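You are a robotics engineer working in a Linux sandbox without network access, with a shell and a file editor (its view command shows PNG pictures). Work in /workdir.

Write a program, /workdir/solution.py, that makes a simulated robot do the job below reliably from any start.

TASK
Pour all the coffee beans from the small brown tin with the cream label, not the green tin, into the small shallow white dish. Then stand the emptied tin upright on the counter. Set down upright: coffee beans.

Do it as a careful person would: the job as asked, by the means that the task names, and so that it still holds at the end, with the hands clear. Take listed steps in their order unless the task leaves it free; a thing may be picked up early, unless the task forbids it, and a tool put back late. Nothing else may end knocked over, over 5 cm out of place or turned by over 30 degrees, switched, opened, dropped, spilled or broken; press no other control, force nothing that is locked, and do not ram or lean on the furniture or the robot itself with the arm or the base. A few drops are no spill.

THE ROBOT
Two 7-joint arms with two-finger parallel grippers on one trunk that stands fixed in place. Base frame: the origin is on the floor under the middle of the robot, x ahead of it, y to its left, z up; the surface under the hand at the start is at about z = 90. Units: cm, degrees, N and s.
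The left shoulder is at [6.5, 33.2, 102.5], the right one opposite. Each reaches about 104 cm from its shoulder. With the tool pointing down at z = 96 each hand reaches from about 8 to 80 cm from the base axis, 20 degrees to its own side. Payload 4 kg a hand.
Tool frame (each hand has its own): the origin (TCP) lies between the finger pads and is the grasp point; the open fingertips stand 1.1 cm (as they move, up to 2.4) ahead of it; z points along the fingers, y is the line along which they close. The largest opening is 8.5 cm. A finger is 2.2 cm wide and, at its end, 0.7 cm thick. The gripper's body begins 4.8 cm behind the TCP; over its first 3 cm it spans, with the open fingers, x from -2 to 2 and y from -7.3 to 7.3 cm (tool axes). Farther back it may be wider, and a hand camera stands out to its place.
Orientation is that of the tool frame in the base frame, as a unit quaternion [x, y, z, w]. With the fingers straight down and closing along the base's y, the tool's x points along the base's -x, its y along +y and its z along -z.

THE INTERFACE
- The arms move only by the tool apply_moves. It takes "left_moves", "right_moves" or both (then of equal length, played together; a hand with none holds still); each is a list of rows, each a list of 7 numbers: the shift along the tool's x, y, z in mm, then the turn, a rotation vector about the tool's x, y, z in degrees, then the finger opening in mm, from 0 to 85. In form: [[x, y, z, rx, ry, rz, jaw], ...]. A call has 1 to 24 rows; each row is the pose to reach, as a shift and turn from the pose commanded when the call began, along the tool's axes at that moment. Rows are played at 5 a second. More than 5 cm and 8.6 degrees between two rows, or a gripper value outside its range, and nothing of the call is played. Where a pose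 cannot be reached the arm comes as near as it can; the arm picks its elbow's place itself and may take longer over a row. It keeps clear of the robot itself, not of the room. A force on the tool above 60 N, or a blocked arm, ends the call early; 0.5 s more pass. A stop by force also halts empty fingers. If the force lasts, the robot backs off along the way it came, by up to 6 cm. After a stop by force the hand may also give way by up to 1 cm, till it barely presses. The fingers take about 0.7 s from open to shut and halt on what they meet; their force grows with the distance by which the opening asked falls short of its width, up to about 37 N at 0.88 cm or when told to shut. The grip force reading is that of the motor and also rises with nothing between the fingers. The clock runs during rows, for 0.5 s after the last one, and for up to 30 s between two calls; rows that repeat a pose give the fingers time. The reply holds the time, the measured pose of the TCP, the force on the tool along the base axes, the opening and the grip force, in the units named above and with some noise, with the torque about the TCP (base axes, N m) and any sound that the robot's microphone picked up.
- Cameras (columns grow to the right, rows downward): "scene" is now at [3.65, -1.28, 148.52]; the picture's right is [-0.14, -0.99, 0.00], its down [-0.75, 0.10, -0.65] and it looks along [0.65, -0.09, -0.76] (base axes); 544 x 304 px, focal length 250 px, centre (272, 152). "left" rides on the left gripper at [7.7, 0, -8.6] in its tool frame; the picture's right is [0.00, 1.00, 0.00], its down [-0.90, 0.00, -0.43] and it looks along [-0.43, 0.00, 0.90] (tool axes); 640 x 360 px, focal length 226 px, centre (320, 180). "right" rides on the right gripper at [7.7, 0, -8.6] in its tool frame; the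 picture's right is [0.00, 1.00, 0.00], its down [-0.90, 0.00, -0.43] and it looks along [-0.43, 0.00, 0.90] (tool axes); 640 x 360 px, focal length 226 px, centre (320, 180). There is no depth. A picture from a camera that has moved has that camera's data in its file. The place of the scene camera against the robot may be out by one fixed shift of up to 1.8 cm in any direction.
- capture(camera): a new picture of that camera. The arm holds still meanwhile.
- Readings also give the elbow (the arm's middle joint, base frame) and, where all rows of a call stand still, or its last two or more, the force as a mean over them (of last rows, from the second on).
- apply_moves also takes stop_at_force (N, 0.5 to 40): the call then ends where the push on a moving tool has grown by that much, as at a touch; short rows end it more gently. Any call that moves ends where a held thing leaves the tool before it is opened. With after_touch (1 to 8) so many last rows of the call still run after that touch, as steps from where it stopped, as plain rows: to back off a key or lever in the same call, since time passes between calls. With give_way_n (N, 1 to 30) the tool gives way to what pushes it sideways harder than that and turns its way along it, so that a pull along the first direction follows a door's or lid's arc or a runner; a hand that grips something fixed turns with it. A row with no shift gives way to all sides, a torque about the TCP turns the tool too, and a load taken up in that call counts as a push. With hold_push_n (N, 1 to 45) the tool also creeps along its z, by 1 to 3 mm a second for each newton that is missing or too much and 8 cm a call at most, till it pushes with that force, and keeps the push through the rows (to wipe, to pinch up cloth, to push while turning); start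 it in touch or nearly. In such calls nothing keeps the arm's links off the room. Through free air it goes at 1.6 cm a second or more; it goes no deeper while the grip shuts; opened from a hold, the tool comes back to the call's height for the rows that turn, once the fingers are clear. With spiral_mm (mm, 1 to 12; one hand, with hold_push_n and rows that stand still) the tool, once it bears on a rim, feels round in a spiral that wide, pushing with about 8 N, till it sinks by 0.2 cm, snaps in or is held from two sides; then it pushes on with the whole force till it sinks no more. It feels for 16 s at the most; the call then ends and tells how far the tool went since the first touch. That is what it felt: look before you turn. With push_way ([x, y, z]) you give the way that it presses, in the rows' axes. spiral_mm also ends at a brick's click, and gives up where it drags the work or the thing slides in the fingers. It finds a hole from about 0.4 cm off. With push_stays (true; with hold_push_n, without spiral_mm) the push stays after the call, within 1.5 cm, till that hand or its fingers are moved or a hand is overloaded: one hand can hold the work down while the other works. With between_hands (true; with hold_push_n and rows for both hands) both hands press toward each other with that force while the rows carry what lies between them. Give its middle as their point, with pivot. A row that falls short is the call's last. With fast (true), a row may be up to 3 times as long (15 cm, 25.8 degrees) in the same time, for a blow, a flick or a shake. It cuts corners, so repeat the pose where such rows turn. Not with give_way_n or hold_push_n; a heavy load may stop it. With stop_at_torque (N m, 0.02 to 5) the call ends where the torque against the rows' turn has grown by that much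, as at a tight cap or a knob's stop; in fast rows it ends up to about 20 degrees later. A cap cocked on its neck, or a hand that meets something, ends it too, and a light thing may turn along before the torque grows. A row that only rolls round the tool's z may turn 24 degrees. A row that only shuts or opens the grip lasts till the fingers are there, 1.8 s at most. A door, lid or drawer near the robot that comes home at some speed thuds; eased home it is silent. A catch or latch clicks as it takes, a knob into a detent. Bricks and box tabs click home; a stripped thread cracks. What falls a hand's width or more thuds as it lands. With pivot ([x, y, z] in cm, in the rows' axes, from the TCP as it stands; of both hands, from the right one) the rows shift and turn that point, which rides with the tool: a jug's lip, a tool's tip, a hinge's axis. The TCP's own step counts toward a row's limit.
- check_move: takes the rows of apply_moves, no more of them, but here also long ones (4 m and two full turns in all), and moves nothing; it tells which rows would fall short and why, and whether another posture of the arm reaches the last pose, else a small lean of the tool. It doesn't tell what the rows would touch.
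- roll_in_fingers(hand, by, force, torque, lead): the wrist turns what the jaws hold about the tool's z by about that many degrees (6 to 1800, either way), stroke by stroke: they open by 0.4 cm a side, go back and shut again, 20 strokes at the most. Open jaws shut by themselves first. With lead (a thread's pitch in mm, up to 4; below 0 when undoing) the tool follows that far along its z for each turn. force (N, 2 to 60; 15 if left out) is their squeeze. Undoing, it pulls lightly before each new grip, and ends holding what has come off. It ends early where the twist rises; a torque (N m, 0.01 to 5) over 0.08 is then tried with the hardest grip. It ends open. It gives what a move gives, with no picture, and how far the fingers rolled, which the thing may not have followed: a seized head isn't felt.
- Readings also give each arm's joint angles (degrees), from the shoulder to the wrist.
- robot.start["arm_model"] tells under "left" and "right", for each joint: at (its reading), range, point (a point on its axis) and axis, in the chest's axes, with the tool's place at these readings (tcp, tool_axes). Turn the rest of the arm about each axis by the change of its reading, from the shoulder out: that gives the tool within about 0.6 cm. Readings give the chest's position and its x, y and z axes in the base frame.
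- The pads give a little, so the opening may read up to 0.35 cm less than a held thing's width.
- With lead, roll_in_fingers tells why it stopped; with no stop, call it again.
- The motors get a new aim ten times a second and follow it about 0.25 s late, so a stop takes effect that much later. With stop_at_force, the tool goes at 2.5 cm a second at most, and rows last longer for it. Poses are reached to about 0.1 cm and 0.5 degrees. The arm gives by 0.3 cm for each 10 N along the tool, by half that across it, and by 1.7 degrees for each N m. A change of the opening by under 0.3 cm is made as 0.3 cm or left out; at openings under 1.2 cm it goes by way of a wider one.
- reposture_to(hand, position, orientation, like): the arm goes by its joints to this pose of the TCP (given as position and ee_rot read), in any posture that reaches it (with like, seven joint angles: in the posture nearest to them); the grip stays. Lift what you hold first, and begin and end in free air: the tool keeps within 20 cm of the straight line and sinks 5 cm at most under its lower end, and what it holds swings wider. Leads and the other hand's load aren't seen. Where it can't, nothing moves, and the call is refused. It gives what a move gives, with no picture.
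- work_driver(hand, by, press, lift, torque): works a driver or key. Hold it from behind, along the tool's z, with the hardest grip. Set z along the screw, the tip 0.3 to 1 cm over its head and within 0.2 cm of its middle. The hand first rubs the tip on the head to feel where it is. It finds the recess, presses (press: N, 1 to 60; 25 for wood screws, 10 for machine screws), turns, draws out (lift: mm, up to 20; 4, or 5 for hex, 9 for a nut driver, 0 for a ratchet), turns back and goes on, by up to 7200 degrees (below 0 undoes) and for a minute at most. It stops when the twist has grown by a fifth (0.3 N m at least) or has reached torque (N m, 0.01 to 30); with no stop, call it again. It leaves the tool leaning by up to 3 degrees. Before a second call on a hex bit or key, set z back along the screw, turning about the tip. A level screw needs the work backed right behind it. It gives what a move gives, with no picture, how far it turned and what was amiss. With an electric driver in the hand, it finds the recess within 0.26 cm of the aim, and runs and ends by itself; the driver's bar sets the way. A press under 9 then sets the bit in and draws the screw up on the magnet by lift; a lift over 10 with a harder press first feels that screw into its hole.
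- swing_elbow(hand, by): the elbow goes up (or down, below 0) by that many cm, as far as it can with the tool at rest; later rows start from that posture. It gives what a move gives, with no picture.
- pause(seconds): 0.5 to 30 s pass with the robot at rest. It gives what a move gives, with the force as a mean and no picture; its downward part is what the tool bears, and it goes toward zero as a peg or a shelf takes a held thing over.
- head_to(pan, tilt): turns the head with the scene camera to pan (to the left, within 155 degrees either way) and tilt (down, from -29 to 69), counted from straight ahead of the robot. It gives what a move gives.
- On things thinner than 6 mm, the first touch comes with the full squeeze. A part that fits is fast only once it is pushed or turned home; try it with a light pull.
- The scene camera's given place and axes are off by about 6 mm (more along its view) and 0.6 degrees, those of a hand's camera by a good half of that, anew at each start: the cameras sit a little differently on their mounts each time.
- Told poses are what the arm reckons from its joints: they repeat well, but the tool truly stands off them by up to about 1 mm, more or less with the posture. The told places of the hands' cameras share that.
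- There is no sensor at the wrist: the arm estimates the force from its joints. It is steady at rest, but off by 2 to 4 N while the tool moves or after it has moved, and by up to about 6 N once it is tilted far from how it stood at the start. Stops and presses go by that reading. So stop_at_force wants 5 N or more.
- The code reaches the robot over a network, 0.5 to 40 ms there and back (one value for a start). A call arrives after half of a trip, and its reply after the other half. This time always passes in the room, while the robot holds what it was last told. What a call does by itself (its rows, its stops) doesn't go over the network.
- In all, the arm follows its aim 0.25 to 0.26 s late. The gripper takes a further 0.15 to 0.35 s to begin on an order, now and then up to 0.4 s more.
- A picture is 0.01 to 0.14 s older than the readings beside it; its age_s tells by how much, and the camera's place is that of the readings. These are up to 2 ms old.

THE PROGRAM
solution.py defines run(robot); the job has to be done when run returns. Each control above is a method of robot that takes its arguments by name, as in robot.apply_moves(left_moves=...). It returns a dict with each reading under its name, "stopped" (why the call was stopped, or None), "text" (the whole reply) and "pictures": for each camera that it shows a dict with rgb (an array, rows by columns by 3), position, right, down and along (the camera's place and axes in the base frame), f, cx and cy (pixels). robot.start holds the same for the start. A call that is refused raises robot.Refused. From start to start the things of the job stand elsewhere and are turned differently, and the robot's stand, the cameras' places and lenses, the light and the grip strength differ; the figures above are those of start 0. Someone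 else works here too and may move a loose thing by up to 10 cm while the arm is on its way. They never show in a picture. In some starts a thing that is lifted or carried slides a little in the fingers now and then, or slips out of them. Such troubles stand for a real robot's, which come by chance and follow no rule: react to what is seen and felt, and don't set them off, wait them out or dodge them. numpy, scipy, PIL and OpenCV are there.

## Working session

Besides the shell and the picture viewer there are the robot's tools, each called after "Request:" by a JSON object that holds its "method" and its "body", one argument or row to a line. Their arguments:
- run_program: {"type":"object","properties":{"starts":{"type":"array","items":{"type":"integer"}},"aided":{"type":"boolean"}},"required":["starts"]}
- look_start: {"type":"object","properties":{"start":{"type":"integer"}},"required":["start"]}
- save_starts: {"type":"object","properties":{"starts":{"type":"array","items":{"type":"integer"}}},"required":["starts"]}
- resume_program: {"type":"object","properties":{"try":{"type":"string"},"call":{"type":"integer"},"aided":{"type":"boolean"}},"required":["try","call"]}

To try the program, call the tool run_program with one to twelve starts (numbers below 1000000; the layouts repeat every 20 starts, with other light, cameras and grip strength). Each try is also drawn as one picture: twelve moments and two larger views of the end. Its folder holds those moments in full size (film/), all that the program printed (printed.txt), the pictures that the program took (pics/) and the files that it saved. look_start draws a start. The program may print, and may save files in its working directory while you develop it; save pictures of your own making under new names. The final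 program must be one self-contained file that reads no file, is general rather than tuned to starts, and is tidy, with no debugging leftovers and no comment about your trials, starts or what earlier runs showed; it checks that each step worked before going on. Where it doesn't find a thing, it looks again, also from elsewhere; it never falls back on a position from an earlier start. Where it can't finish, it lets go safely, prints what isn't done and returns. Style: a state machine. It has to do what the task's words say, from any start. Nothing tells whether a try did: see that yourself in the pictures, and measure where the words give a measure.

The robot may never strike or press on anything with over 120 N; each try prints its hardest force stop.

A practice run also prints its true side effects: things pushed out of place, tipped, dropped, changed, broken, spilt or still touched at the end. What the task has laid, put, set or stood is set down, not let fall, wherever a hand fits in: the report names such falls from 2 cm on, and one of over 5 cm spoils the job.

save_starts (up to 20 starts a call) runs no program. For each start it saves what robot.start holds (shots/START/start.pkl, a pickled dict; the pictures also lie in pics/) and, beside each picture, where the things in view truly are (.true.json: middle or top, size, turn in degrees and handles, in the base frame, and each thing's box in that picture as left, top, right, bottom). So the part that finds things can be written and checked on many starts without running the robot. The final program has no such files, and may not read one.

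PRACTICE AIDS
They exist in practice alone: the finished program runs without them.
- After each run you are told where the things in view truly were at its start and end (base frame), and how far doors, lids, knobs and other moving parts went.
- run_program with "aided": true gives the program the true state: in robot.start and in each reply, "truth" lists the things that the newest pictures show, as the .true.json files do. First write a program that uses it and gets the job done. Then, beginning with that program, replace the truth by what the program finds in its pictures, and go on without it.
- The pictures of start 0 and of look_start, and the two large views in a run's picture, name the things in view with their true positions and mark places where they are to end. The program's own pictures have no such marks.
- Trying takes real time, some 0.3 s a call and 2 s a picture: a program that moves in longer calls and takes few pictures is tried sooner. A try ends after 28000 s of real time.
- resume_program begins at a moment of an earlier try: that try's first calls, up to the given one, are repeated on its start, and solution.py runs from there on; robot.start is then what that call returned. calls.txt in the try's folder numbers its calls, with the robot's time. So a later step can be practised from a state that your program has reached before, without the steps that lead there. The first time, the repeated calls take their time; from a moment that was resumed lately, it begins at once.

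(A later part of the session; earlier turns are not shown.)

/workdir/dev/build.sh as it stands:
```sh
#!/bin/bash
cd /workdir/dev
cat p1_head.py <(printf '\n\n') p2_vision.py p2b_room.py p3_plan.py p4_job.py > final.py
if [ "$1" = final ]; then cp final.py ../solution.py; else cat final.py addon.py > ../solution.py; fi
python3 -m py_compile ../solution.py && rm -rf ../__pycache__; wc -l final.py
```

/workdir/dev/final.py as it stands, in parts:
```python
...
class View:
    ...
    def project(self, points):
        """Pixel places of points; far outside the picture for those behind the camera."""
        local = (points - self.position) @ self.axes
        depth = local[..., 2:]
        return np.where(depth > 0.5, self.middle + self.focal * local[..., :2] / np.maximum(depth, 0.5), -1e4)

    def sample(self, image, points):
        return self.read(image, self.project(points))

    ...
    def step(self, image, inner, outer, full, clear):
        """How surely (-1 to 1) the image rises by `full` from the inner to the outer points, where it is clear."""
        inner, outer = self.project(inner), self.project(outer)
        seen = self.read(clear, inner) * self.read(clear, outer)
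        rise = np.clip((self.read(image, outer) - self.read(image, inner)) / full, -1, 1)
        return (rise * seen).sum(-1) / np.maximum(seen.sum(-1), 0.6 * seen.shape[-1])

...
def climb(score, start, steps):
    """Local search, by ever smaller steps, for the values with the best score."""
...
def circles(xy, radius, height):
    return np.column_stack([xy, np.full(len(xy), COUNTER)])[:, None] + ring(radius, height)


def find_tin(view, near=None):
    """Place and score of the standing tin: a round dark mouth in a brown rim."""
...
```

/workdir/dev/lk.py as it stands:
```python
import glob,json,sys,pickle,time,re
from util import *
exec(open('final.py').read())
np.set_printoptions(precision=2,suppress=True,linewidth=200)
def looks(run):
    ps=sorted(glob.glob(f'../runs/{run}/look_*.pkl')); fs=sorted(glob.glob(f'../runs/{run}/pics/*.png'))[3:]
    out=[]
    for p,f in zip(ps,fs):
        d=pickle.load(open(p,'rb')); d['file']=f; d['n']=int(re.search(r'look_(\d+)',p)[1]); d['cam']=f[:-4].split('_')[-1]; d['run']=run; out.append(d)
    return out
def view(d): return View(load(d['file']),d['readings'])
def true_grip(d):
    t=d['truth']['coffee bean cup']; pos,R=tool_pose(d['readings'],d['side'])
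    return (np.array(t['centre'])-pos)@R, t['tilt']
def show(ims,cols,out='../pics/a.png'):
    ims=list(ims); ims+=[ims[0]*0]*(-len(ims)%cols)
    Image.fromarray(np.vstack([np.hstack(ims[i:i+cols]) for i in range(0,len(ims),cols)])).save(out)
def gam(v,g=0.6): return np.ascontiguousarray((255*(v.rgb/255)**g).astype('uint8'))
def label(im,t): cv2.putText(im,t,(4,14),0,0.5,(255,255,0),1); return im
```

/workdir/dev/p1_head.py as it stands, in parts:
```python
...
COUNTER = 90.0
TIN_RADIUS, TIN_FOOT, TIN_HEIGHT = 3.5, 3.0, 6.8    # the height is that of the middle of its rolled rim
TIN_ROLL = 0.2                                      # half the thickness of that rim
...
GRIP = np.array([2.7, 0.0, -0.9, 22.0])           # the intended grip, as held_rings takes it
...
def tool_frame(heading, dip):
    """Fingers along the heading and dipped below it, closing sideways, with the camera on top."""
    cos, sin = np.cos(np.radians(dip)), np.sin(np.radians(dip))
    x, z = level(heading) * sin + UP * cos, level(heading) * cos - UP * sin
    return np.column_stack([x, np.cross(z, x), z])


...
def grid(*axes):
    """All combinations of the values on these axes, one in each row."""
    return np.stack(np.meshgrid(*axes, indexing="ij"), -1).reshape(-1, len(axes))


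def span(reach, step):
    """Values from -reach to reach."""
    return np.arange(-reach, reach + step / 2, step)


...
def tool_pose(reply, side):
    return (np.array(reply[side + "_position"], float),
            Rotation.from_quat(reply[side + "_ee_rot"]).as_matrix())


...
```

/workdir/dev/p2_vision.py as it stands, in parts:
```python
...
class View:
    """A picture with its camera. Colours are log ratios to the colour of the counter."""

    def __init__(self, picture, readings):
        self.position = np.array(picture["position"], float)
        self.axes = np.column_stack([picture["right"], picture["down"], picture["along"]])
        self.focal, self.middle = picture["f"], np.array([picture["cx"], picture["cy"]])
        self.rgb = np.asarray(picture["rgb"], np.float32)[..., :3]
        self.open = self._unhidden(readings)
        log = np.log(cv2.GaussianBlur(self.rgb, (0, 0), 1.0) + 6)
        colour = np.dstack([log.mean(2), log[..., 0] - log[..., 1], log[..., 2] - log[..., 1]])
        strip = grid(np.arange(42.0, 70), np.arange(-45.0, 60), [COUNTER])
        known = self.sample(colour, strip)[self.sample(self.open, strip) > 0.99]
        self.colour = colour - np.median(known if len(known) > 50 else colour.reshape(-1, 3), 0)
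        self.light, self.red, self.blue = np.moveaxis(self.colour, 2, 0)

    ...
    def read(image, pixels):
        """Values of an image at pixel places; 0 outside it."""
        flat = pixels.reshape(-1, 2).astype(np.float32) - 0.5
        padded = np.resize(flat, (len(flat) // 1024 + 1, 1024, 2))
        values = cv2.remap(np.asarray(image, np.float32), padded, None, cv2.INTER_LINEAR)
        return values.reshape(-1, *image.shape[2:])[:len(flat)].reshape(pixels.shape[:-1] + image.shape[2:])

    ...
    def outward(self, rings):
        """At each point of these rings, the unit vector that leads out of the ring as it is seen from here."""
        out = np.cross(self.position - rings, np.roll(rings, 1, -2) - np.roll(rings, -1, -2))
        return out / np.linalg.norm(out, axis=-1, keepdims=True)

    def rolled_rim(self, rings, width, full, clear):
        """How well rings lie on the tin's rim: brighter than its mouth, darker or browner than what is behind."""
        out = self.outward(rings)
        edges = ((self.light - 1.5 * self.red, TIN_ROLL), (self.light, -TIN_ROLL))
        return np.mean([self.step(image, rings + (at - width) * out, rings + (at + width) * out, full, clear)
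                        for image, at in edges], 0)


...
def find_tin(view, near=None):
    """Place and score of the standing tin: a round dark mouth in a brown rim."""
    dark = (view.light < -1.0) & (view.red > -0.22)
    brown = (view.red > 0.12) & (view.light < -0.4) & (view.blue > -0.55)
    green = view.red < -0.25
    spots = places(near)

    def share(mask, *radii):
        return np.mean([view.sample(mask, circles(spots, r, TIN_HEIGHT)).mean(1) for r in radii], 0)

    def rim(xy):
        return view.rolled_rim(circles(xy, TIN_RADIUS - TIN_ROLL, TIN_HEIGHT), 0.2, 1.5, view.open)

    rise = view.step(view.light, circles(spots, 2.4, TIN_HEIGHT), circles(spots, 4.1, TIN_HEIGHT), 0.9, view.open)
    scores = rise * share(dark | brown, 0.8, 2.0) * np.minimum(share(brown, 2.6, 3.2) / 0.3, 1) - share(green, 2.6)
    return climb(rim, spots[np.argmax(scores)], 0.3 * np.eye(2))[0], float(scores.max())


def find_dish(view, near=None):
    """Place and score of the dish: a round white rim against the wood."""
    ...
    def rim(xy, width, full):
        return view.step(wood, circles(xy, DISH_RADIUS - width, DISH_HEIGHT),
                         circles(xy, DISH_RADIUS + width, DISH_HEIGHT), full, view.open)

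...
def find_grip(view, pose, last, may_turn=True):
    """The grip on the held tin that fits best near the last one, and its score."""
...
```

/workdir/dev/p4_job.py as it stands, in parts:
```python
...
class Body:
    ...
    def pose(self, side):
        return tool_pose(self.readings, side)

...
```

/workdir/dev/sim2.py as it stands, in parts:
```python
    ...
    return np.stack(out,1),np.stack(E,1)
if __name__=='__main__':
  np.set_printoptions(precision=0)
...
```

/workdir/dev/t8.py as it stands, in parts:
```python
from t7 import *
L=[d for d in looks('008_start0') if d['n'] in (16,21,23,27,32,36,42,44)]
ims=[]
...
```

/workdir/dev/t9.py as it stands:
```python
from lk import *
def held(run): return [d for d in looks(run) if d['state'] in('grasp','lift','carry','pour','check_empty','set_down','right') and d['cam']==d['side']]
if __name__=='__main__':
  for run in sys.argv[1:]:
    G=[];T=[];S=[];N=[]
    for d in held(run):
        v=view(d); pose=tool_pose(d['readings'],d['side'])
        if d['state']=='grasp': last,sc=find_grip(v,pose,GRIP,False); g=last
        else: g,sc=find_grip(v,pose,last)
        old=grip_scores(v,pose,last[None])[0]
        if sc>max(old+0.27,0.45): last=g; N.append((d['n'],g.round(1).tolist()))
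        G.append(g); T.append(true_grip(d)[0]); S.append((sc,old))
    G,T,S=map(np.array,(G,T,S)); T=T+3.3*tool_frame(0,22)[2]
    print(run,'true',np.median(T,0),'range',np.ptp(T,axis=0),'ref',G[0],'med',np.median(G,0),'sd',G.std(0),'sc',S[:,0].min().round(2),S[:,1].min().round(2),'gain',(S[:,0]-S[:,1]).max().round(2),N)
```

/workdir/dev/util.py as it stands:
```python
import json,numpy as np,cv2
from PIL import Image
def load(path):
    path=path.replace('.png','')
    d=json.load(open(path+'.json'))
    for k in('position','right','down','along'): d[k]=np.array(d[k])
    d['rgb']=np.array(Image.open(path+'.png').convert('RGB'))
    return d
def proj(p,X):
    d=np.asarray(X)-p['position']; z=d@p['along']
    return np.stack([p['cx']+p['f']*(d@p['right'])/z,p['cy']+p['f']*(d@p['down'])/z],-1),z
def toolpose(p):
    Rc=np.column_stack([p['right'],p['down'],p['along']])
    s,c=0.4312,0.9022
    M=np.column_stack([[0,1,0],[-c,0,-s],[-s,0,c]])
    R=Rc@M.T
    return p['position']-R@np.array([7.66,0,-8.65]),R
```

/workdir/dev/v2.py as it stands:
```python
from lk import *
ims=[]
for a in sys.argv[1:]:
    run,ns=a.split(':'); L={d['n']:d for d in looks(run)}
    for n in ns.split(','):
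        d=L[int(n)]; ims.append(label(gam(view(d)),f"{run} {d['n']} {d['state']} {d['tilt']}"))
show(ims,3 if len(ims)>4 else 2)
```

View /workdir/pics/a.png

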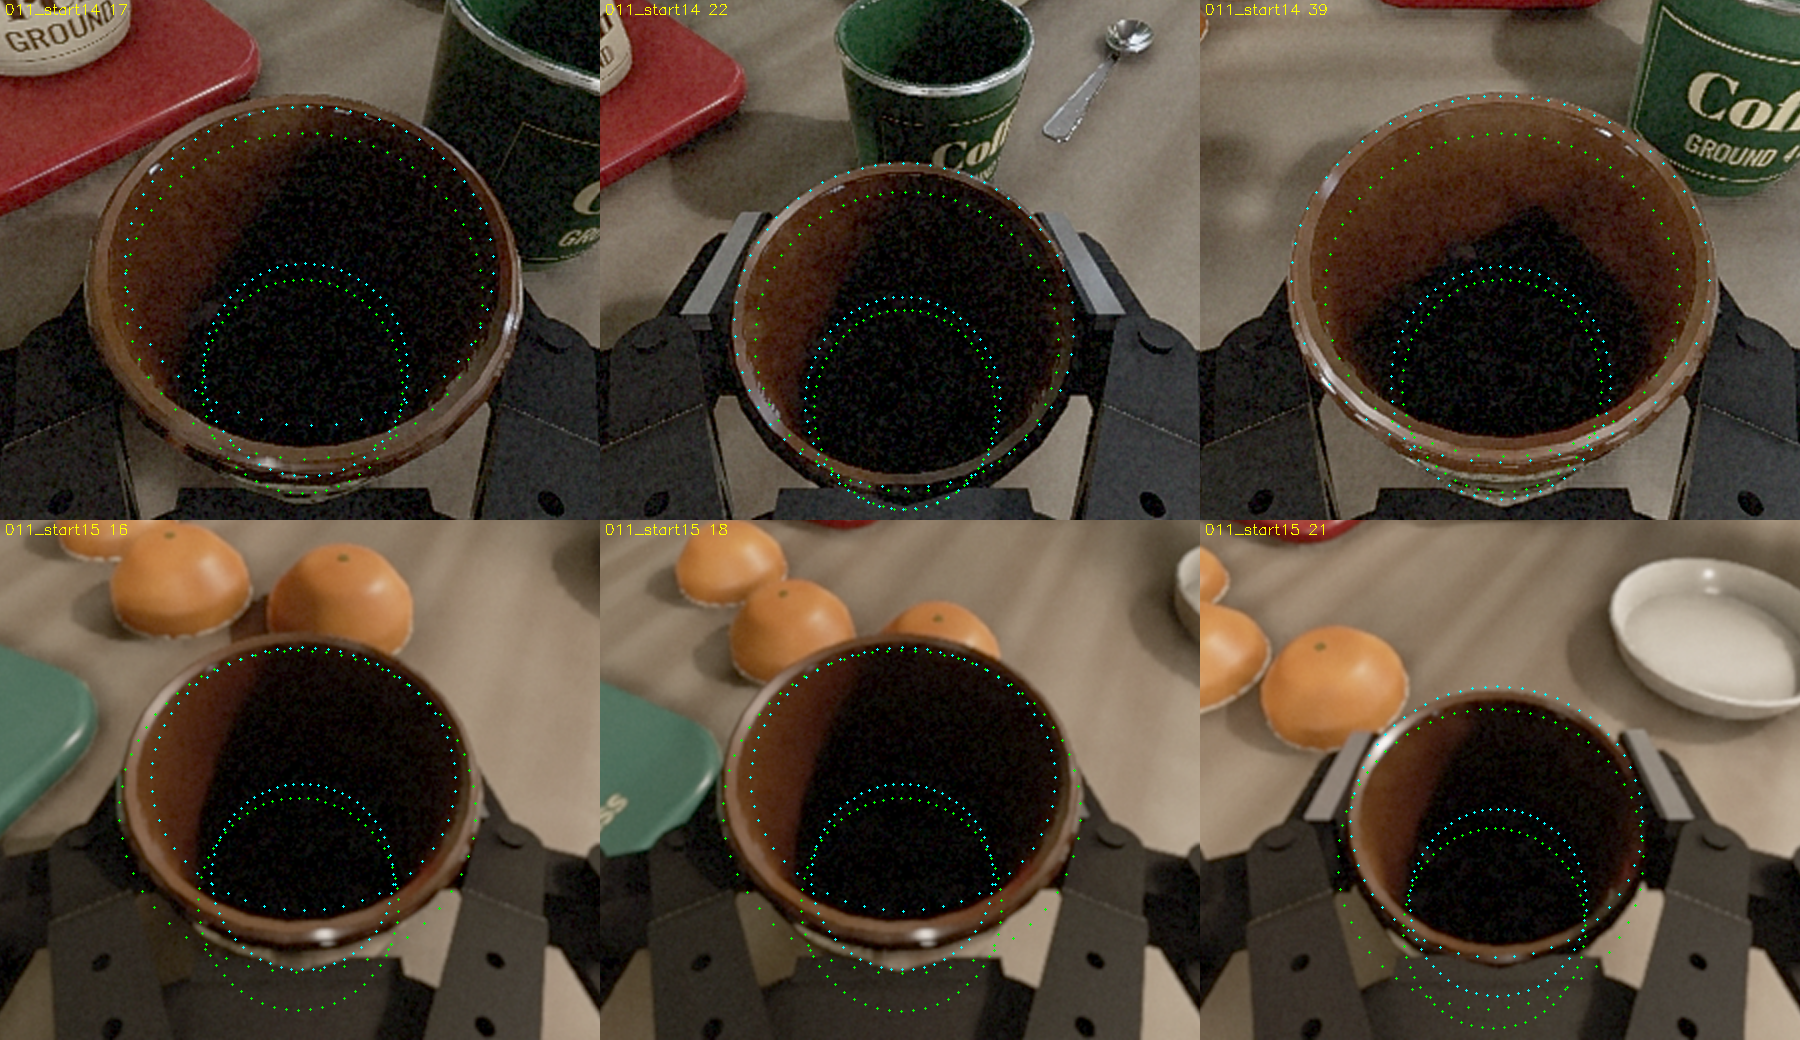

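```bash
cd /workdir/dev && nproc && cat > t10.py <<'E'
from lk import *
import os
runs=[r for r in sorted(os.listdir('../runs')) if r[:3] in('009','010','011') or r=='008_start0']
def standing(run):
    L=[d for d in looks(run) if d['state'] in('survey','inspect','reach','verify')]
    return L[:12]
if __name__=='__main__':
  for run in runs:
    o=[]
    for d in standing(run):
        if d['state'] not in('reach','verify'): continue
        v=view(d); t=np.array(d['truth']['coffee bean cup']['centre'][:2]); spots=t+grid(span(1.5,.25),span(1.5,.25))
        dark = (v.light < -1.0) & (v.red > -0.22); brown = (v.red > 0.12) & (v.light < -0.4) & (v.blue > -0.55); green = v.red < -0.25
        share=lambda m,*rs: np.mean([v.sample(m,circles(spots,r,TIN_HEIGHT)).mean(1) for r in rs],0)
        rise=v.step(v.light,circles(spots,2.4,TIN_HEIGHT),circles(spots,4.1,TIN_HEIGHT),0.9,v.open)
        a,b,c=share(dark|brown,.8,2.),np.minimum(share(brown,2.6,3.2)/.3,1),share(green,2.6); s=rise*a*b-c; i=np.argmax(s)
        if np.linalg.norm(v.position[:2]-t)<7.5 or s[i]<.85: o.append(f"{d['n']}:{s[i]:.2f}=({rise[i]:.2f} {a[i]:.2f} {b[i]:.2f} {c[i]:.2f})")
    print(run,*o)
E
python3 t10.py
```

```text
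2
008_start0 14:0.99=(0.99 1.00 1.00 0.00)
009_start1 14:1.00=(1.00 1.00 1.00 0.00)
009_start2 12:0.79=(0.81 0.97 1.00 0.00) 14:0.89=(0.89 1.00 1.00 0.00)
009_start3 14:1.00=(1.00 1.00 1.00 0.00)
009_start4 14:1.00=(1.00 1.00 1.00 0.00)
009_start5 14:1.00=(1.00 1.00 1.00 0.00)
009_start6 15:0.99=(1.00 0.99 1.00 0.00)
010_start10 12:0.79=(0.83 0.94 1.00 0.00) 14:0.75=(0.75 1.00 1.00 0.00)
010_start11 14:1.00=(1.00 1.00 1.00 0.00)
010_start12 14:1.00=(1.00 1.00 1.00 0.00)
010_start13 15:0.98=(0.98 1.00 1.00 0.00)
010_start7 14:1.00=(1.00 1.00 1.00 0.00)
010_start8 13:0.83=(0.83 1.00 1.00 0.00) 15:0.81=(0.83 0.97 1.00 0.00)
010_start9 14:0.78=(0.78 1.00 1.00 0.00)
011_start14 15:0.79=(0.82 0.96 1.00 0.00) 37:0.86=(0.88 0.99 1.00 0.01)
011_start15 14:0.97=(0.97 1.00 1.00 0.00) 36:0.99=(0.99 0.99 1.00 0.00)
011_start16 14:1.00=(1.00 1.00 1.00 0.00)
011_start17 15:0.00=(0.64 0.00 0.00 0.00) 32:0.18=(0.58 0.50 0.61 0.00)
011_start18 14:0.96=(0.96 1.00 1.00 0.00)
011_start19 12:0.67=(0.75 0.90 1.00 0.00) 14:0.84=(0.84 1.00 1.00 0.00)
```

```bash
cd /workdir/dev && cat > t11.py <<'E'
from t10 import *
for run in runs[::2]+['011_start17']:
    L=looks(run); side=L[-1]['side']; o=[]
    for d in L[:26]:
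        if d['cam']!=side: continue
        v=view(d); log=np.log(cv2.GaussianBlur(v.rgb,(0,0),1.0)+6); c=np.array([log.mean(2)[0,0],log[0,0,0]-log[0,0,1],log[0,0,2]-log[0,0,1]])-v.colour[0,0]
        o.append(c)
    o=np.array(o); print(run,o[0],'L',*[f'{x:.1f}' for x in o[1:,0]-o[0,0]],'dr',abs(o-o[0]).max(0)[1:], 'finger',*[f"{np.log(view(d).rgb[330:355,150:200].mean()+6):.1f}" for d in L[:12:2] if d['cam']==side])
E
python3 t11.py
```

```text
008_start0 [ 4.72  0.12 -0.17] L 0.0 0.0 0.0 0.1 0.1 0.1 -0.1 -0.1 -0.5 -0.6 -0.7 -0.7 -0.3 -0.1 -0.4 -0.5 -0.8 -0.2 -0.1 -0.1 dr [0.04 0.05] finger 3.6 3.6 3.6 2.8 3.0 3.8
009_start2 [ 4.77  0.12 -0.19] L -0.1 -0.4 -0.4 -0.6 -0.6 -0.7 -0.0 -0.0 -0.1 -0.1 -0.3 -0.2 -0.1 -0.2 -0.3 -0.3 -0.2 -0.1 0.0 -0.1 dr [0.06 0.04] finger 3.3 3.5 3.4 3.6 3.5 3.7
009_start4 [ 4.63  0.17 -0.24] L -0.1 -0.2 -0.1 -0.1 -0.2 -0.2 -0.2 -0.2 -0.2 0.0 0.1 -0.2 -0.2 -0.2 -0.1 -0.2 -0.1 -0.1 -0.5 -0.2 -0.2 -0.3 dr [0.08 0.05] finger 3.9 4.0 4.2 3.0 3.2 3.1
009_start6 [ 4.72  0.17 -0.15] L 0.0 0.1 0.1 0.0 -0.0 0.0 -0.1 -0.0 -0.1 -0.4 -1.4 -2.6 -2.6 -2.2 0.2 0.2 -0.9 -0.1 -0.1 -0.0 dr [0.1  0.12] finger 4.3 4.3 4.2 3.7
010_start11 [ 4.81  0.13 -0.15] L 0.0 -0.2 -0.1 0.0 -0.0 -0.1 -0.1 -0.0 -0.3 -0.2 -0.1 0.1 0.0 0.1 0.1 0.2 -0.2 -0.1 -0.2 -0.2 dr [0.07 0.06] finger 2.7 2.6 3.0 3.1 3.3 3.6
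010_start13 [ 4.61  0.13 -0.21] L -0.0 0.1 0.0 -0.0 -0.0 0.1 -0.1 -0.0 -0.0 -0.0 0.1 0.0 0.0 0.1 0.1 -0.0 0.0 0.1 0.1 dr [0.03 0.02] finger 3.6 3.8 4.0 4.1
010_start8 [ 4.78  0.15 -0.19] L 0.1 -0.0 -1.3 -1.3 0.0 0.0 0.1 0.2 0.2 0.2 0.0 0.2 0.1 0.2 0.2 0.3 0.2 0.1 0.2 0.2 dr [0.24 0.12] finger 3.0 3.0 3.0 3.6
011_start14 [ 4.53  0.12 -0.18] L -0.0 -0.1 -0.1 -0.2 -0.0 -0.0 -0.1 0.0 -0.1 -0.1 -0.4 -0.3 -0.4 -0.1 -0.1 -0.1 -0.1 -0.1 0.1 0.1 0.0 -0.0 0.1 dr [0.06 0.11] finger 2.7 2.5 2.8 3.1
011_start16 [ 4.76  0.13 -0.16] L -0.1 -0.3 -0.1 -0.2 -0.2 -0.2 -0.2 -0.0 -0.0 0.0 0.1 -0.3 -0.2 -0.2 -0.2 -0.2 -0.1 -0.2 -0.4 -0.1 -0.1 -0.2 dr [0.05 0.03] finger 2.7 2.4 3.3 3.1 3.3 3.1
011_start18 [ 4.62  0.11 -0.2 ] L 0.0 -0.0 -0.2 -0.2 -0.2 -0.3 -0.2 -0.1 -0.5 -0.4 -0.6 -0.5 -0.3 0.0 0.1 0.1 -1.0 -0.1 -0.1 -0.2 dr [0.03 0.05] finger 3.0 3.1 3.0 3.4 3.3 3.6
011_start17 [ 4.63  0.14 -0.18] L -0.1 -0.2 -2.5 0.1 -0.0 -0.1 -2.2 0.0 -0.0 -0.2 -2.2 0.1 -0.0 -0.1 -2.1 0.1 dr [0.25 0.04] finger 3.0 3.0
```

```bash
cd /workdir/dev && cat > v4.py <<'E'
from t10 import *
ims=[]
for run in ['011_start14','011_start15','010_start11','009_start6']:
    d=looks(run)[0 if run[-1] in '56' else 1]; v=view(d); pose=tool_pose(d['readings'],d['cam']); im=cv2.resize(gam(v),None,fx=3,fy=3,interpolation=cv2.INTER_CUBIC)
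    for s in(1,-1):
        for a,b in [((1.1,4.25,1.1),(1.1,4.25,-2.6)),((1.1,4.25,1.1),(-1.1,4.25,1.1)),((-1.1,4.25,1.1),(-1.1,4.25,-2.6)),((1.1,4.25,1.1),(1.1,4.95,1.1))]:
            P=np.linspace(a,b,8)*[1,s,1]
            for p in v.project(pose[0]+P@pose[1].T): cv2.circle(im,tuple(int(x) for x in 3*p),1,(0,255,0),-1)
    ims.append(label(np.ascontiguousarray(im[560:,510:1410]),f"{run} {d['n']} {d['cam']} {d['readings'][d['cam']+'_width']}"))
show(ims,2)
E
python3 v4.py
```

```text
(no output)
```

View /workdir/pics/a.png

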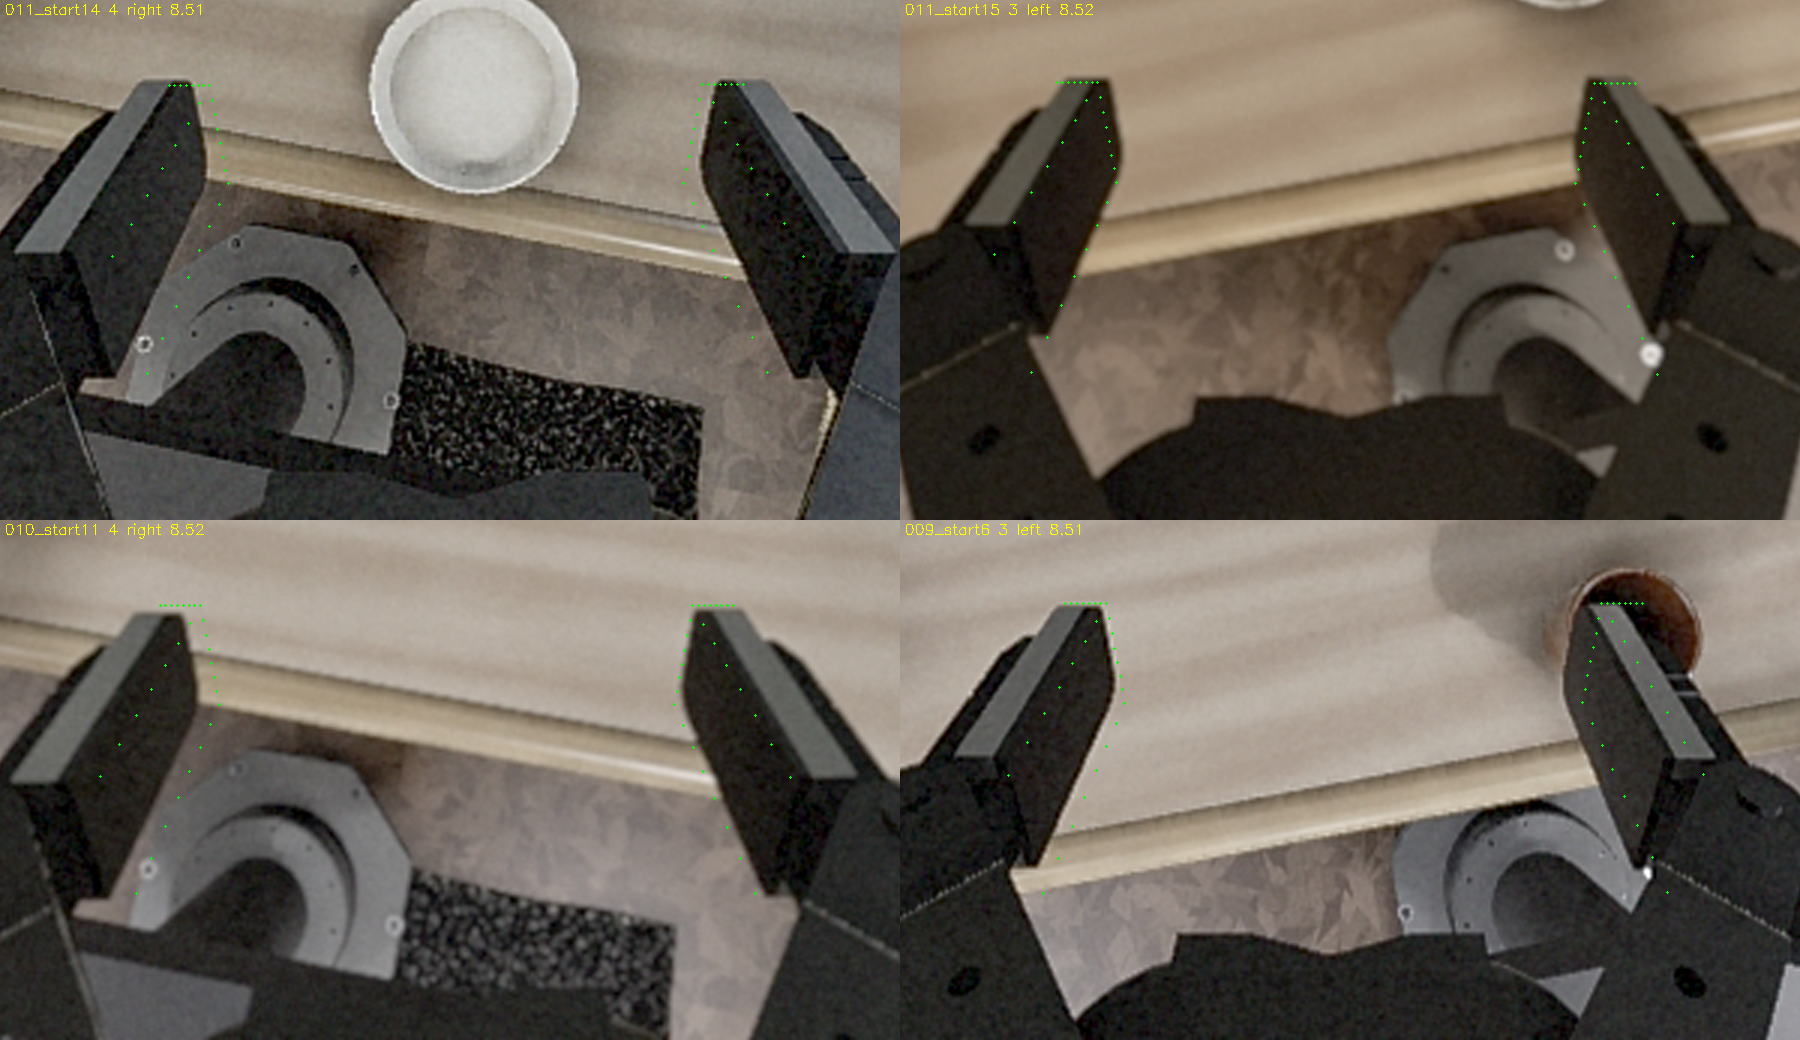

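```bash
cd /workdir/dev && cat > t12.py <<'E'
from t10 import *
OUT=np.array([(-1.1, 4.25, -2.0), (-1.1, 4.25, 1.1), (1.1, 4.25, 1.1), (1.1, 4.95, 1.1), (1.1, 4.95, 0.3)])
def mount(v,pose):
    lines=np.linspace(OUT[:-1],OUT[1:],10)[1:-1].reshape(-1,3); ways=np.tile(np.diff(OUT,axis=0),(8,1))
    pts=np.vstack([lines,lines*[1,-1,1]]); ways=np.vstack([ways,ways*[-1,1,-1]])
    pts=pose[0]+pts@pose[1].T; out=np.cross(v.position-pts,ways@pose[1].T); out/=np.linalg.norm(out,axis=1,keepdims=True)
    whole=np.ones_like(v.open)
    def score(off,w=.08):
        p=pts-(off@pose[1].T)[:,None]
        return v.step(v.light,p-w*out,p+w*out,1.2,whole)
    tries=grid(span(1.2,.2),span(1.0,.2),span(1.6,.2))
    return climb(score,tries[np.argmax(score(tries,.2))],0.1*np.eye(3))
if __name__=='__main__':
  A=[];E0=[];E1=[]
  for run in runs:
    L=standing(run); side=[d for d in L if d['state']=='reach'][0]['cam']; L=[d for d in L if d['cam']==side][:5]
    M=[mount(view(d),tool_pose(d['readings'],side)) for d in L[:4]]; off=M[0][0]; A.append(off); e0=[];e1=[]
    for d in L:
        v=view(d); t=np.array(d['truth']['coffee bean cup']['centre'][:2]); R=tool_pose(d['readings'],side)[1]; h=R[:2,2]/np.linalg.norm(R[:2,2]); B=np.array([h,[-h[1],h[0]]])
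        e0.append(B@(find_tin(v,t)[0]-t)); v.position=v.position+R@off; e1.append(B@(find_tin(v,t)[0]-t))
    print(run[4:],off,'sc',np.array([m[1] for m in M]),'spread',np.ptp([m[0] for m in M],axis=0),'ahead',np.array(e0)[:,0].round(1),np.array(e1)[:,0].round(1))
    if len(e0)==5 and abs(np.array(e0)).max()<3: E0.append(e0);E1.append(e1)
  print(np.mean(A,0),np.std(A,0)); print(np.mean(E0,0).T,np.std(E0,0).T,sep='\n'); print(np.mean(E1,0).T,np.std(E1,0).T,sep='\n')
E
python3 t12.py
```

```text
start0 [ 0.51  0.01 -0.38] sc [0.62 0.78 0.44 0.43] spread [0.46 0.18 0.68] ahead [ 0.1 -0.2  0.4 -0.   0.1] [0.5 0.2 0.5 0.8 0.6]
start1 [-0.35 -0.31  0.5 ] sc [0.77 0.86 0.51 0.48] spread [0.37 0.25 0.61] ahead [0.2 0.5 0.5 0.8 0.6] [0.2 0.3 0.2 0.6 0.4]
start2 [ 0.12  0.42 -0.34] sc [0.65 0.76 0.43 0.41] spread [0.85 0.03 0.24] ahead [0.6 0.3 0.4 0.7 0.7] [0.5 0.5 0.7 0.6 0.5]
start3 [ 0.34 -0.   -0.21] sc [0.65 0.77 0.42 0.47] spread [0.35 0.32 0.7 ] ahead [-0.1 -0.   0.3  0.5  0.3] [0.2 0.3 0.4 0.8 0.6]
start4 [ 0.01 -0.23 -0.53] sc [0.74 0.94 0.51 0.55] spread [0.54 0.19 0.67] ahead [0.2 0.1 0.5 0.3 0.5] [0.  0.1 0.1 0.  0.1]
start5 [0.21 0.37 0.2 ] sc [0.61 0.7  0.5  0.5 ] spread [0.56 0.37 0.57] ahead [-0.2 -0.3  0.1  0.2 -0.1] [ 0.1 -0.1  0.4  0.6  0.7]
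start6 [0.17 0.24 0.04] sc [0.75 0.43 0.43 0.44] spread [0.8  0.25 2.07] ahead [ 0.2 -0.   0.4  0.3  0.2] [0.4 0.1 0.7 0.3 0.4]
start10 [0.25 0.75 0.05] sc [0.63 0.76 0.48 0.53] spread [0.5  0.47 0.47] ahead [ 0.7 -0.1 -0.2  0.4 -0.1] [1.  0.1 0.  0.8 0.2]
start11 [-0.08 -0.06  0.64] sc [0.76 0.77 0.54 0.5 ] spread [0.4  0.31 0.55] ahead [ 0.5  0.2  0.1  0.3 -0.1] [0.5 0.3 0.6 0.1 0.3]
start12 [ 0.37 -0.06 -0.01] sc [0.66 0.82 0.41 0.38] spread [0.99 0.05 0.26] ahead [-0.3 -0.3 -0.1 -0.3 -0.1] [0.1 0.1 0.2 0.4 0.2]
start13 [-0.23  0.01 -0.09] sc [0.87 0.54 0.62 0.47] spread [0.74 0.25 2.02] ahead [0.8 0.6 0.9 0.5 0.6] [0.5 0.3 0.5 0.4 0.3]
start7 [ 0.07 -0.16 -0.  ] sc [0.69 0.88 0.36 0.49] spread [0.56 0.49 0.67] ahead [0.3 0.3 0.5 0.8 0.5] [0.3 0.3 0.5 0.9 0.5]
start8 [-0.45  0.12  0.3 ] sc [0.63 0.35 0.45 0.3 ] spread [1.9 0.9 1.5] ahead [1.  0.2 1.  0.4 0.6] [0.4 0.1 0.1 0.1 0.5]
start9 [0.02 0.09 0.69] sc [0.58 0.59 0.35 0.41] spread [0.91 0.02 0.25] ahead [-0.2 -0.1 -0.4  0.1 -0.4] [-0.1  0.   0.2  0.5  0.1]
start14 [-0.63  0.04  0.74] sc [0.7  0.45 0.47 0.38] spread [2.27 1.24 0.35] ahead [1.7 0.2 1.2 1.1 0. ] [0.8 0.2 0.7 0.8 0.2]
start15 [ 0.04 -0.03 -0.24] sc [0.65 0.83 0.39 0.38] spread [0.81 0.05 0.34] ahead [0.3 0.  0.3 0.6 0.5] [0.3 0.  0.1 0.6 0.3]
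start16 [0.06 0.39 0.31] sc [0.63 0.72 0.49 0.5 ] spread [0.42 0.31 0.56] ahead [-0.3 -0.2 -0.3  0.2 -0.2] [-0.1  0.   0.   0.4  0.2]
start17 [-0.13 -0.1   0.15] sc [0.81 0.49 0.46 0.29] spread [1.77 0.34 1.79] ahead [ 0.7  0.3  0.8 -8.4  0.9] [ 0.4  0.2  0.7 -8.4  0.7]
start18 [0.22 0.15 0.12] sc [0.57 0.83 0.41 0.49] spread [0.15 0.14 0.04] ahead [ 0.  -0.1 -0.3 -0.   0.1] [ 0.3  0.1 -0.   0.3  0.3]
start19 [-0.15 -0.03  0.15] sc [0.71 0.82 0.32 0.43] spread [0.94 0.24 1.21] ahead [ 1.1  0.2  0.1  0.2 -1. ] [ 0.8  0.1  0.1 -0.3 -1. ]
[0.02 0.08 0.1 ] [0.28 0.24 0.35]
[[ 0.35  0.06  0.28  0.37  0.14]
 [ 0.09  0.07  0.04  0.05 -0.1 ]]
[[0.51 0.25 0.43 0.33 0.41]
 [0.32 0.22 0.23 0.25 0.54]]
[[ 0.35  0.17  0.31  0.46  0.28]
 [-0.01 -0.02 -0.05 -0.03 -0.22]]
[[0.3  0.13 0.24 0.31 0.36]
 [0.22 0.1  0.08 0.18 0.54]]
```

```bash
cd /workdir/dev && python3 - <<'E'
import re
s=open('p2_vision.py').read()
s=s.replace('''    """A picture with its camera. Colours are log ratios to the colour of the counter."""

    def __init__(self, picture, readings):''','''    """A picture with its camera. Colours are log ratios to the counter's, which is measured if it isn't given."""

    def __init__(self, picture, readings, wood=None):''')
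s=s.replace('''        strip = grid(np.arange(42.0, 70), np.arange(-45.0, 60), [COUNTER])
        known = self.sample(colour, strip)[self.sample(self.open, strip) > 0.99]
        self.colour = colour - np.median(known if len(known) > 50 else colour.reshape(-1, 3), 0)
''','''        if wood is None:
            strip = grid(np.arange(42.0, 70), np.arange(-45.0, 60), [COUNTER])
            known = self.sample(colour, strip)[self.sample(self.open, strip) > 0.99]
            wood = np.median(known if len(known) > 50 else colour.reshape(-1, 3), 0)
        self.wood, self.colour = wood, colour - wood
''')
open('p2_vision.py','w').write(s)
s=open('lk.py').read()
s=s.replace("def view(d): return View(load(d['file']),d['readings'])",'''_W={}
def view(d):
    k=d['run'],d['cam']
    if k not in _W:
        f=[e for e in looks(d['run']) if e['cam']==d['cam']][0]; _W[k]=View(load(f['file']),f['readings']).wood
    return View(load(d['file']),d['readings'],_W[k])''')
open('lk.py','w').write(s)
E
./build.sh; python3 t10.py | awk '{printf "%s; ", $0} END {print ""}' | sed 's/=([^)]*)//g'
cat > t13.py <<'E'
from t10 import *
from t9 import held
import sys
def variant(k):
    def rr(self,rings,width,full,clear):
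        out=self.outward(rings); st=lambda im,at,f: self.step(im,rings+(at-width)*out,rings+(at+width)*out,f,clear)
        if k==0: return (st(self.light-1.5*self.red,TIN_ROLL,full)+st(self.light,-TIN_ROLL,full))/2
        if k==1: return (st(-self.red,TIN_ROLL,.25*full)+st(self.light,-TIN_ROLL,full))/2
        if k==2: return (st(-self.red,TIN_ROLL,.25*full)+st(self.light-1.5*self.red,TIN_ROLL,full)+st(self.light,-TIN_ROLL,full))/2.5
        if k==3: return (st(self.blue-self.red,TIN_ROLL,.4*full)+st(np.minimum(self.light,-.9),-TIN_ROLL,.7*full))/2
        if k==4: return (st(0.3*self.light-self.red+self.blue,TIN_ROLL,.5*full)+st(np.minimum(self.light,-.9),-TIN_ROLL,.7*full))/2
    return rr
for k in map(int,sys.argv[1:]):
    View.rolled_rim=variant(k); Rs=[];M=[];S=[];A=[];t0=time.time()
    for run in runs:
        E=[]
        for d in held(run)[:16:2]:
            v=view(d); pose=tool_pose(d['readings'],d['side']); t=np.append(true_grip(d)[0]+3.3*tool_frame(0,22)[2],22)
            g,s=find_grip(v,pose,GRIP); E.append(g-t); S.append(s)
        E=np.array(E); m=np.median(E,0); M.append(m); Rs.append(E-m); A.append(E[:,3])
    R=np.vstack(Rs); n=np.hypot(R[:,0],R[:,2]); A=np.concatenate(A)
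    print(k,'res pct 50/80/95/max',np.percentile(n,[50,80,95,100]),'angle',np.percentile(abs(A),[50,80,95,100]),'mean',np.mean(M,0),'sd',np.std(M,0),'score',np.percentile(S,[0,5,50]),round(time.time()-t0),flush=True)
E
(python3 t13.py 0 1 2 & python3 t13.py 3 4; wait)
```

```text
857 final.py
008_start0 14:0.99; 009_start1 14:1.00; 009_start2 12:0.81 14:0.89; 009_start3 14:1.00; 009_start4 14:0.99; 009_start5 14:1.00; 009_start6 15:0.99; 010_start10 12:0.83 14:0.75; 010_start11 14:1.00; 010_start12 14:1.00; 010_start13 15:0.98; 010_start7 14:1.00; 010_start8 13:0.83 15:0.83; 010_start9 14:0.78; 011_start14 15:0.77 37:0.87; 011_start15 14:0.96 36:0.99; 011_start16 14:1.00; 011_start17 15:0.78 32:0.92; 011_start18 14:0.96; 011_start19 12:0.75 14:0.84; 
numpy/_core/fromnumeric.py:3860: RuntimeWarning: Mean of empty slice.
  return _methods._mean(a, axis=axis, dtype=dtype,
numpy/_core/_methods.py:144: RuntimeWarning: invalid value encountered in scalar divide
  ret = ret.dtype.type(ret / rcount)
Traceback (most recent call last):
  File "/workdir/dev/t13.py", line 20, in <module>
    E=np.array(E); m=np.median(E,0); M.append(m); Rs.append(E-m); A.append(E[:,3])
                                                                           ~^^^^^
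IndexError: too many indices for array: array is 1-dimensional, but 2 were indexed
numpy/_core/fromnumeric.py:3860: RuntimeWarning: Mean of empty slice.
  return _methods._mean(a, axis=axis, dtype=dtype,
numpy/_core/_methods.py:144: RuntimeWarning: invalid value encountered in scalar divide
  ret = ret.dtype.type(ret / rcount)
Traceback (most recent call last):
  File "/workdir/dev/t13.py", line 20, in <module>
    E=np.array(E); m=np.median(E,0); M.append(m); Rs.append(E-m); A.append(E[:,3])
                                                                           ~^^^^^
IndexError: too many indices for array: array is 1-dimensional, but 2 were indexed
```

```bash
cd /workdir/dev && sed -i 's/    for run in runs:/    for run in [r for r in runs if r!="011_start17"]:/' t13.py && (python3 t13.py 0 1 2 & python3 t13.py 3 4; wait)
```

```text
3 res pct 50/80/95/max [0.1  0.24 0.5  0.98] angle [1.12 2.62 6.79 9.12] mean [ 0.14 -0.08  0.13  0.38] sd [0.29 0.19 0.41 1.29] score [0.59 0.66 0.78] 122
0 res pct 50/80/95/max [0.2  0.57 0.94 1.26] angle [ 1.5   3.73  6.62 12.25] mean [ 0.08 -0.08  0.17  0.51] sd [0.3  0.18 0.48 1.39] score [0.51 0.56 0.68] 126
1 res pct 50/80/95/max [0.1  0.19 0.39 0.79] angle [ 1.12  2.62  5.18 10.38] mean [ 0.2  -0.09  0.08  0.38] sd [0.31 0.18 0.4  1.15] score [0.58 0.65 0.79] 115
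4 res pct 50/80/95/max [0.16 0.32 0.58 0.96] angle [ 1.5   3.48  7.67 11.  ] mean [ 0.12 -0.09  0.1   0.53] sd [0.29 0.19 0.4  1.5 ] score [0.57 0.65 0.76] 118
2 res pct 50/80/95/max [0.21 0.39 0.64 1.27] angle [ 1.5   3.58  7.2  10.  ] mean [-0.04 -0.09  0.18  0.66] sd [0.28 0.18 0.37 1.06] score [0.65 0.74 0.85] 108
```

```bash
cd /workdir/dev && cat > t14.py <<'E'
from t10 import *
src=open('t13.py').read(); exec(src[src.index('def variant'):src.index('for k in map')])
for k in map(int,sys.argv[1:]):
    View.rolled_rim=variant(k); E=[]
    for run in runs:
        L=standing(run); side=[d for d in L if d['state']=='reach'][0]['cam']; L=[d for d in L if d['cam']==side][:5]; e=[]
        for d in L:
            v=view(d); t=np.array(d['truth']['coffee bean cup']['centre'][:2]); R=tool_pose(d['readings'],side)[1]; h=R[:2,2]/np.linalg.norm(R[:2,2]); B=np.array([h,[-h[1],h[0]]])
            p,s=find_tin(v,t); e.append([*(B@(p-t)),s])
        if len(e)==5 and [d['state'] for d in L]==['survey','inspect','reach','reach','reach'] and abs(np.array(e)).max()<3: E.append(e)
    print(k,len(E),'\n',np.mean(E,0).T[:2],'\n',np.std(E,0).T[:2],'\n',np.abs(E).max(0).T[:2],np.min(E,0).T[2])
E
(python3 t14.py 0 & python3 t14.py 1; wait)
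```

```text
0 15 
 [[ 0.2   0.01  0.12  0.32  0.08]
 [-0.    0.06  0.05  0.04 -0.14]] 
 [[0.38 0.24 0.3  0.32 0.42]
 [0.23 0.23 0.24 0.26 0.6 ]] 
 [[1.06 0.53 0.48 0.85 0.95]
 [0.4  0.57 0.6  0.59 2.18]] [0.74 0.98 0.9  0.75 0.7 ]
1 15 
 [[ 0.12 -0.08  0.07  0.19  0.14]
 [-0.02  0.02  0.02  0.   -0.14]] 
 [[0.35 0.19 0.29 0.32 0.37]
 [0.25 0.22 0.23 0.22 0.53]] 
 [[0.98 0.34 0.46 0.73 0.76]
 [0.47 0.45 0.51 0.4  1.95]] [0.74 0.98 0.9  0.75 0.7 ]
```

```bash
cd /workdir/dev && python3 - <<'E'
s=open('p2_vision.py').read()
s=s.replace('''brighter than its mouth, darker or browner than what is behind."""
        out = self.outward(rings)
        edges = ((self.light - 1.5 * self.red, TIN_ROLL), (self.light, -TIN_ROLL))''','''brighter than its mouth, and browner than what is behind."""
        out = self.outward(rings)
        edges = ((-4 * self.red, TIN_ROLL), (self.light, -TIN_ROLL))''')
s=s.replace('''    def rim(xy):
        return view.rolled_rim(circles(xy, TIN_RADIUS - TIN_ROLL, TIN_HEIGHT), 0.2, 1.5, view.open)
''','''    def rim(xy, width=0.2):
        return view.rolled_rim(circles(xy, TIN_RADIUS - TIN_ROLL, TIN_HEIGHT), width, 1.5, view.open)
''')
s=s.replace('''    return climb(rim, spots[np.argmax(scores)], 0.3 * np.eye(2))[0], float(scores.max())''','''    return climb(rim, spots[np.argmax(scores + rim(spots, 0.4))], 0.3 * np.eye(2))[0], float(scores.max())''')
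open('p2_vision.py','w').write(s)
E
./build.sh
cat > t15.py <<'E'
from t10 import *
# all standing looks: error & score at truth; best false score with the true tin / dish masked out
rows=[]
for run in runs[int(sys.argv[1])::2]:
    for d in standing(run):
        v=view(d); T=d['truth']; t=np.array(T['coffee bean cup']['centre'][:2]); ds=np.array(T['butter dish']['centre'][:2])
        near=None if d['state']=='survey' else t+[2,-3]
        p,s=find_tin(v,near); q,sd=find_dish(v,None if near is None else ds+[2,-3])
        rows.append((run,d['n'],d['state'],np.linalg.norm(p-t),s,np.linalg.norm(q-ds),sd))
pickle.dump(rows,open(f'/tmp/r{sys.argv[1]}.pkl','wb'))
E
(python3 t15.py 0 & python3 t15.py 1; wait); python3 - <<'E'
import pickle,numpy as np
R=pickle.load(open('/tmp/r0.pkl','rb'))+pickle.load(open('/tmp/r1.pkl','rb'))
for st in('survey','inspect','reach','verify'):
    r=[x for x in R if x[2]==st]; a=np.array([x[3:] for x in r])
    ok=a[:,0]<2.5; okd=a[:,2]<2.5
    print(st,len(r),'tin ok',ok.sum(),'err max',a[ok&(a[:,1]>.5),0].max().round(2),'low scores',np.sort(a[ok,1])[:6].round(2),'false',np.sort(a[~ok,1])[-4:].round(2),'| dish',okd.sum(),'err',a[okd&(a[:,3]>.75),2].max(initial=0).round(2),'low',np.sort(a[okd,3])[:5].round(2),'false',np.sort(a[~okd,3])[-4:].round(2))
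E
```

```text
857 final.py
survey 42 tin ok 41 err max 2.07 low scores [0.77 0.85 0.9  0.91 0.92 0.92] false [0.65] | dish 42 err 1.05 low [0.9  0.9  0.91 0.94 0.95] false []
inspect 21 tin ok 21 err max 0.54 low scores [0.95 0.97 0.97 0.98 0.98 1.  ] false [] | dish 19 err 1.38 low [0.51 0.69 0.7  0.74 0.79] false [0.05 0.05]
reach 69 tin ok 69 err max 2.32 low scores [0.7  0.75 0.75 0.75 0.77 0.78] false [] | dish 31 err 2.11 low [0.32 0.67 0.69 0.76 0.79] false [0.23 0.28 0.3  0.5 ]
verify 21 tin ok 21 err max 0.63 low scores [0.97 0.97 0.98 0.99 0.99 0.99] false [] | dish 17 err 0.81 low [0.31 0.5  0.56 0.57 0.67] false [0.26 0.42 0.48 0.58]
```

```bash
cd /workdir/dev && python3 - <<'E'
import pickle,numpy as np
R=pickle.load(open('/tmp/r0.pkl','rb'))+pickle.load(open('/tmp/r1.pkl','rb'))
for x in R:
    if x[3]>1.0 or (1.1<x[5]<2.5 and x[6]>.75): print(x[:3],np.round(x[3:],2))
E
grep -A3 -E "#1[0-6] " ../runs/011_start19/log.txt | cut -c1-130; python3 v2.py 011_start19:12,14
```

```text
('008_start0', 12, 'reach') [0.19 1.   1.54 0.91]
('008_start0', 14, 'reach') [0.59 0.99 1.52 0.93]
('009_start4', 4, 'survey') [2.07 0.98 0.47 0.99]
('009_start4', 7, 'inspect') [0.28 1.   1.38 0.92]
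('009_start4', 12, 'reach') [0.36 1.   2.11 0.89]
('009_start4', 14, 'reach') [0.54 0.99 2.08 0.91]
('009_start6', 3, 'survey') [42.65  0.65  0.8   0.99]
('010_start11', 4, 'survey') [1.06 0.99 0.39 0.96]
('010_start8', 4, 'survey') [1.2  0.96 0.42 1.  ]
('011_start14', 4, 'survey') [1.74 0.99 0.31 1.  ]
('011_start14', 13, 'reach') [ 1.12  0.85 17.75  0.07]
('011_start14', 15, 'reach') [ 1.03  0.77 16.77  0.05]
('011_start14', 35, 'reach') [ 1.    0.85 15.76  0.5 ]
('011_start14', 37, 'reach') [ 1.27  0.82 18.89  0.3 ]
('011_start16', 4, 'survey') [1.78 0.99 0.31 0.9 ]
('011_start16', 12, 'reach') [0.39 1.   1.23 0.88]
('011_start18', 4, 'survey') [1.22 0.93 0.23 0.99]
('011_start18', 12, 'reach') [0.07 0.95 1.13 0.83]
('009_start5', 10, 'reach') [0.24 1.   1.22 0.9 ]
('009_start5', 12, 'reach') [0.3  1.   1.96 0.81]
('010_start12', 12, 'reach') [0.26 1.   1.39 0.84]
('010_start12', 14, 'reach') [0.12 1.   1.29 0.95]
('011_start15', 4, 'survey') [1.17 0.95 0.26 1.  ]
('011_start19', 3, 'survey') [1.02 0.91 0.49 0.98]
('011_start19', 14, 'reach') [ 2.32  0.84 16.71  0.05]
  #10 look left coff [73.0, 2.6, 93.5] t0 butt [54.6, -5.0, 91.2] t0
      find_dish [68.28 -5.96] 0.12
      find_tin [73.06  2.51] 0.91
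  #11 app l 38.2 [65.93, 5.03, 96.99] F [-1  0  1] w 8.51 q [ 26  35  -4 119 -13 -43   8] e 137 
  #12 look left coff [73.0, 2.6, 93.5] t0 butt [54.6, -5.0, 91.2] t0
      find_dish [66.9   1.88] 0.17
      find_tin [73.1   2.43] 0.68
  #13 app l 42.1 [72.93, 2.54, 93.94] F [-1  0  0] w 8.51 q [ 25  44  -3 106 -12 -39   8] e 133 
  #14 look left coff [73.0, 2.6, 93.5] t0 butt [54.6, -5.0, 91.2] t0
      find_dish [ 65.59 -11.55] 0.06
      find_tin [72.95  2.53] 0.75
== grasp
  #15 app l 44.4 [72.95, 2.57, 93.96] F [-1  0  1] w 6.73 q [ 25  44  -3 106 -12 -39   8] e 133 
  #16 look left coff [73.0, 2.5, 93.5] t0 butt [54.6, -5.0, 91.2] t0
      find_grip [ 2.47  0.09 -0.22 22.  ] 0.51
   grip [ 2.64  0.   -1.04 22.  ] bias [-0.18  0.09  0.8   0.  ]
== lift
```

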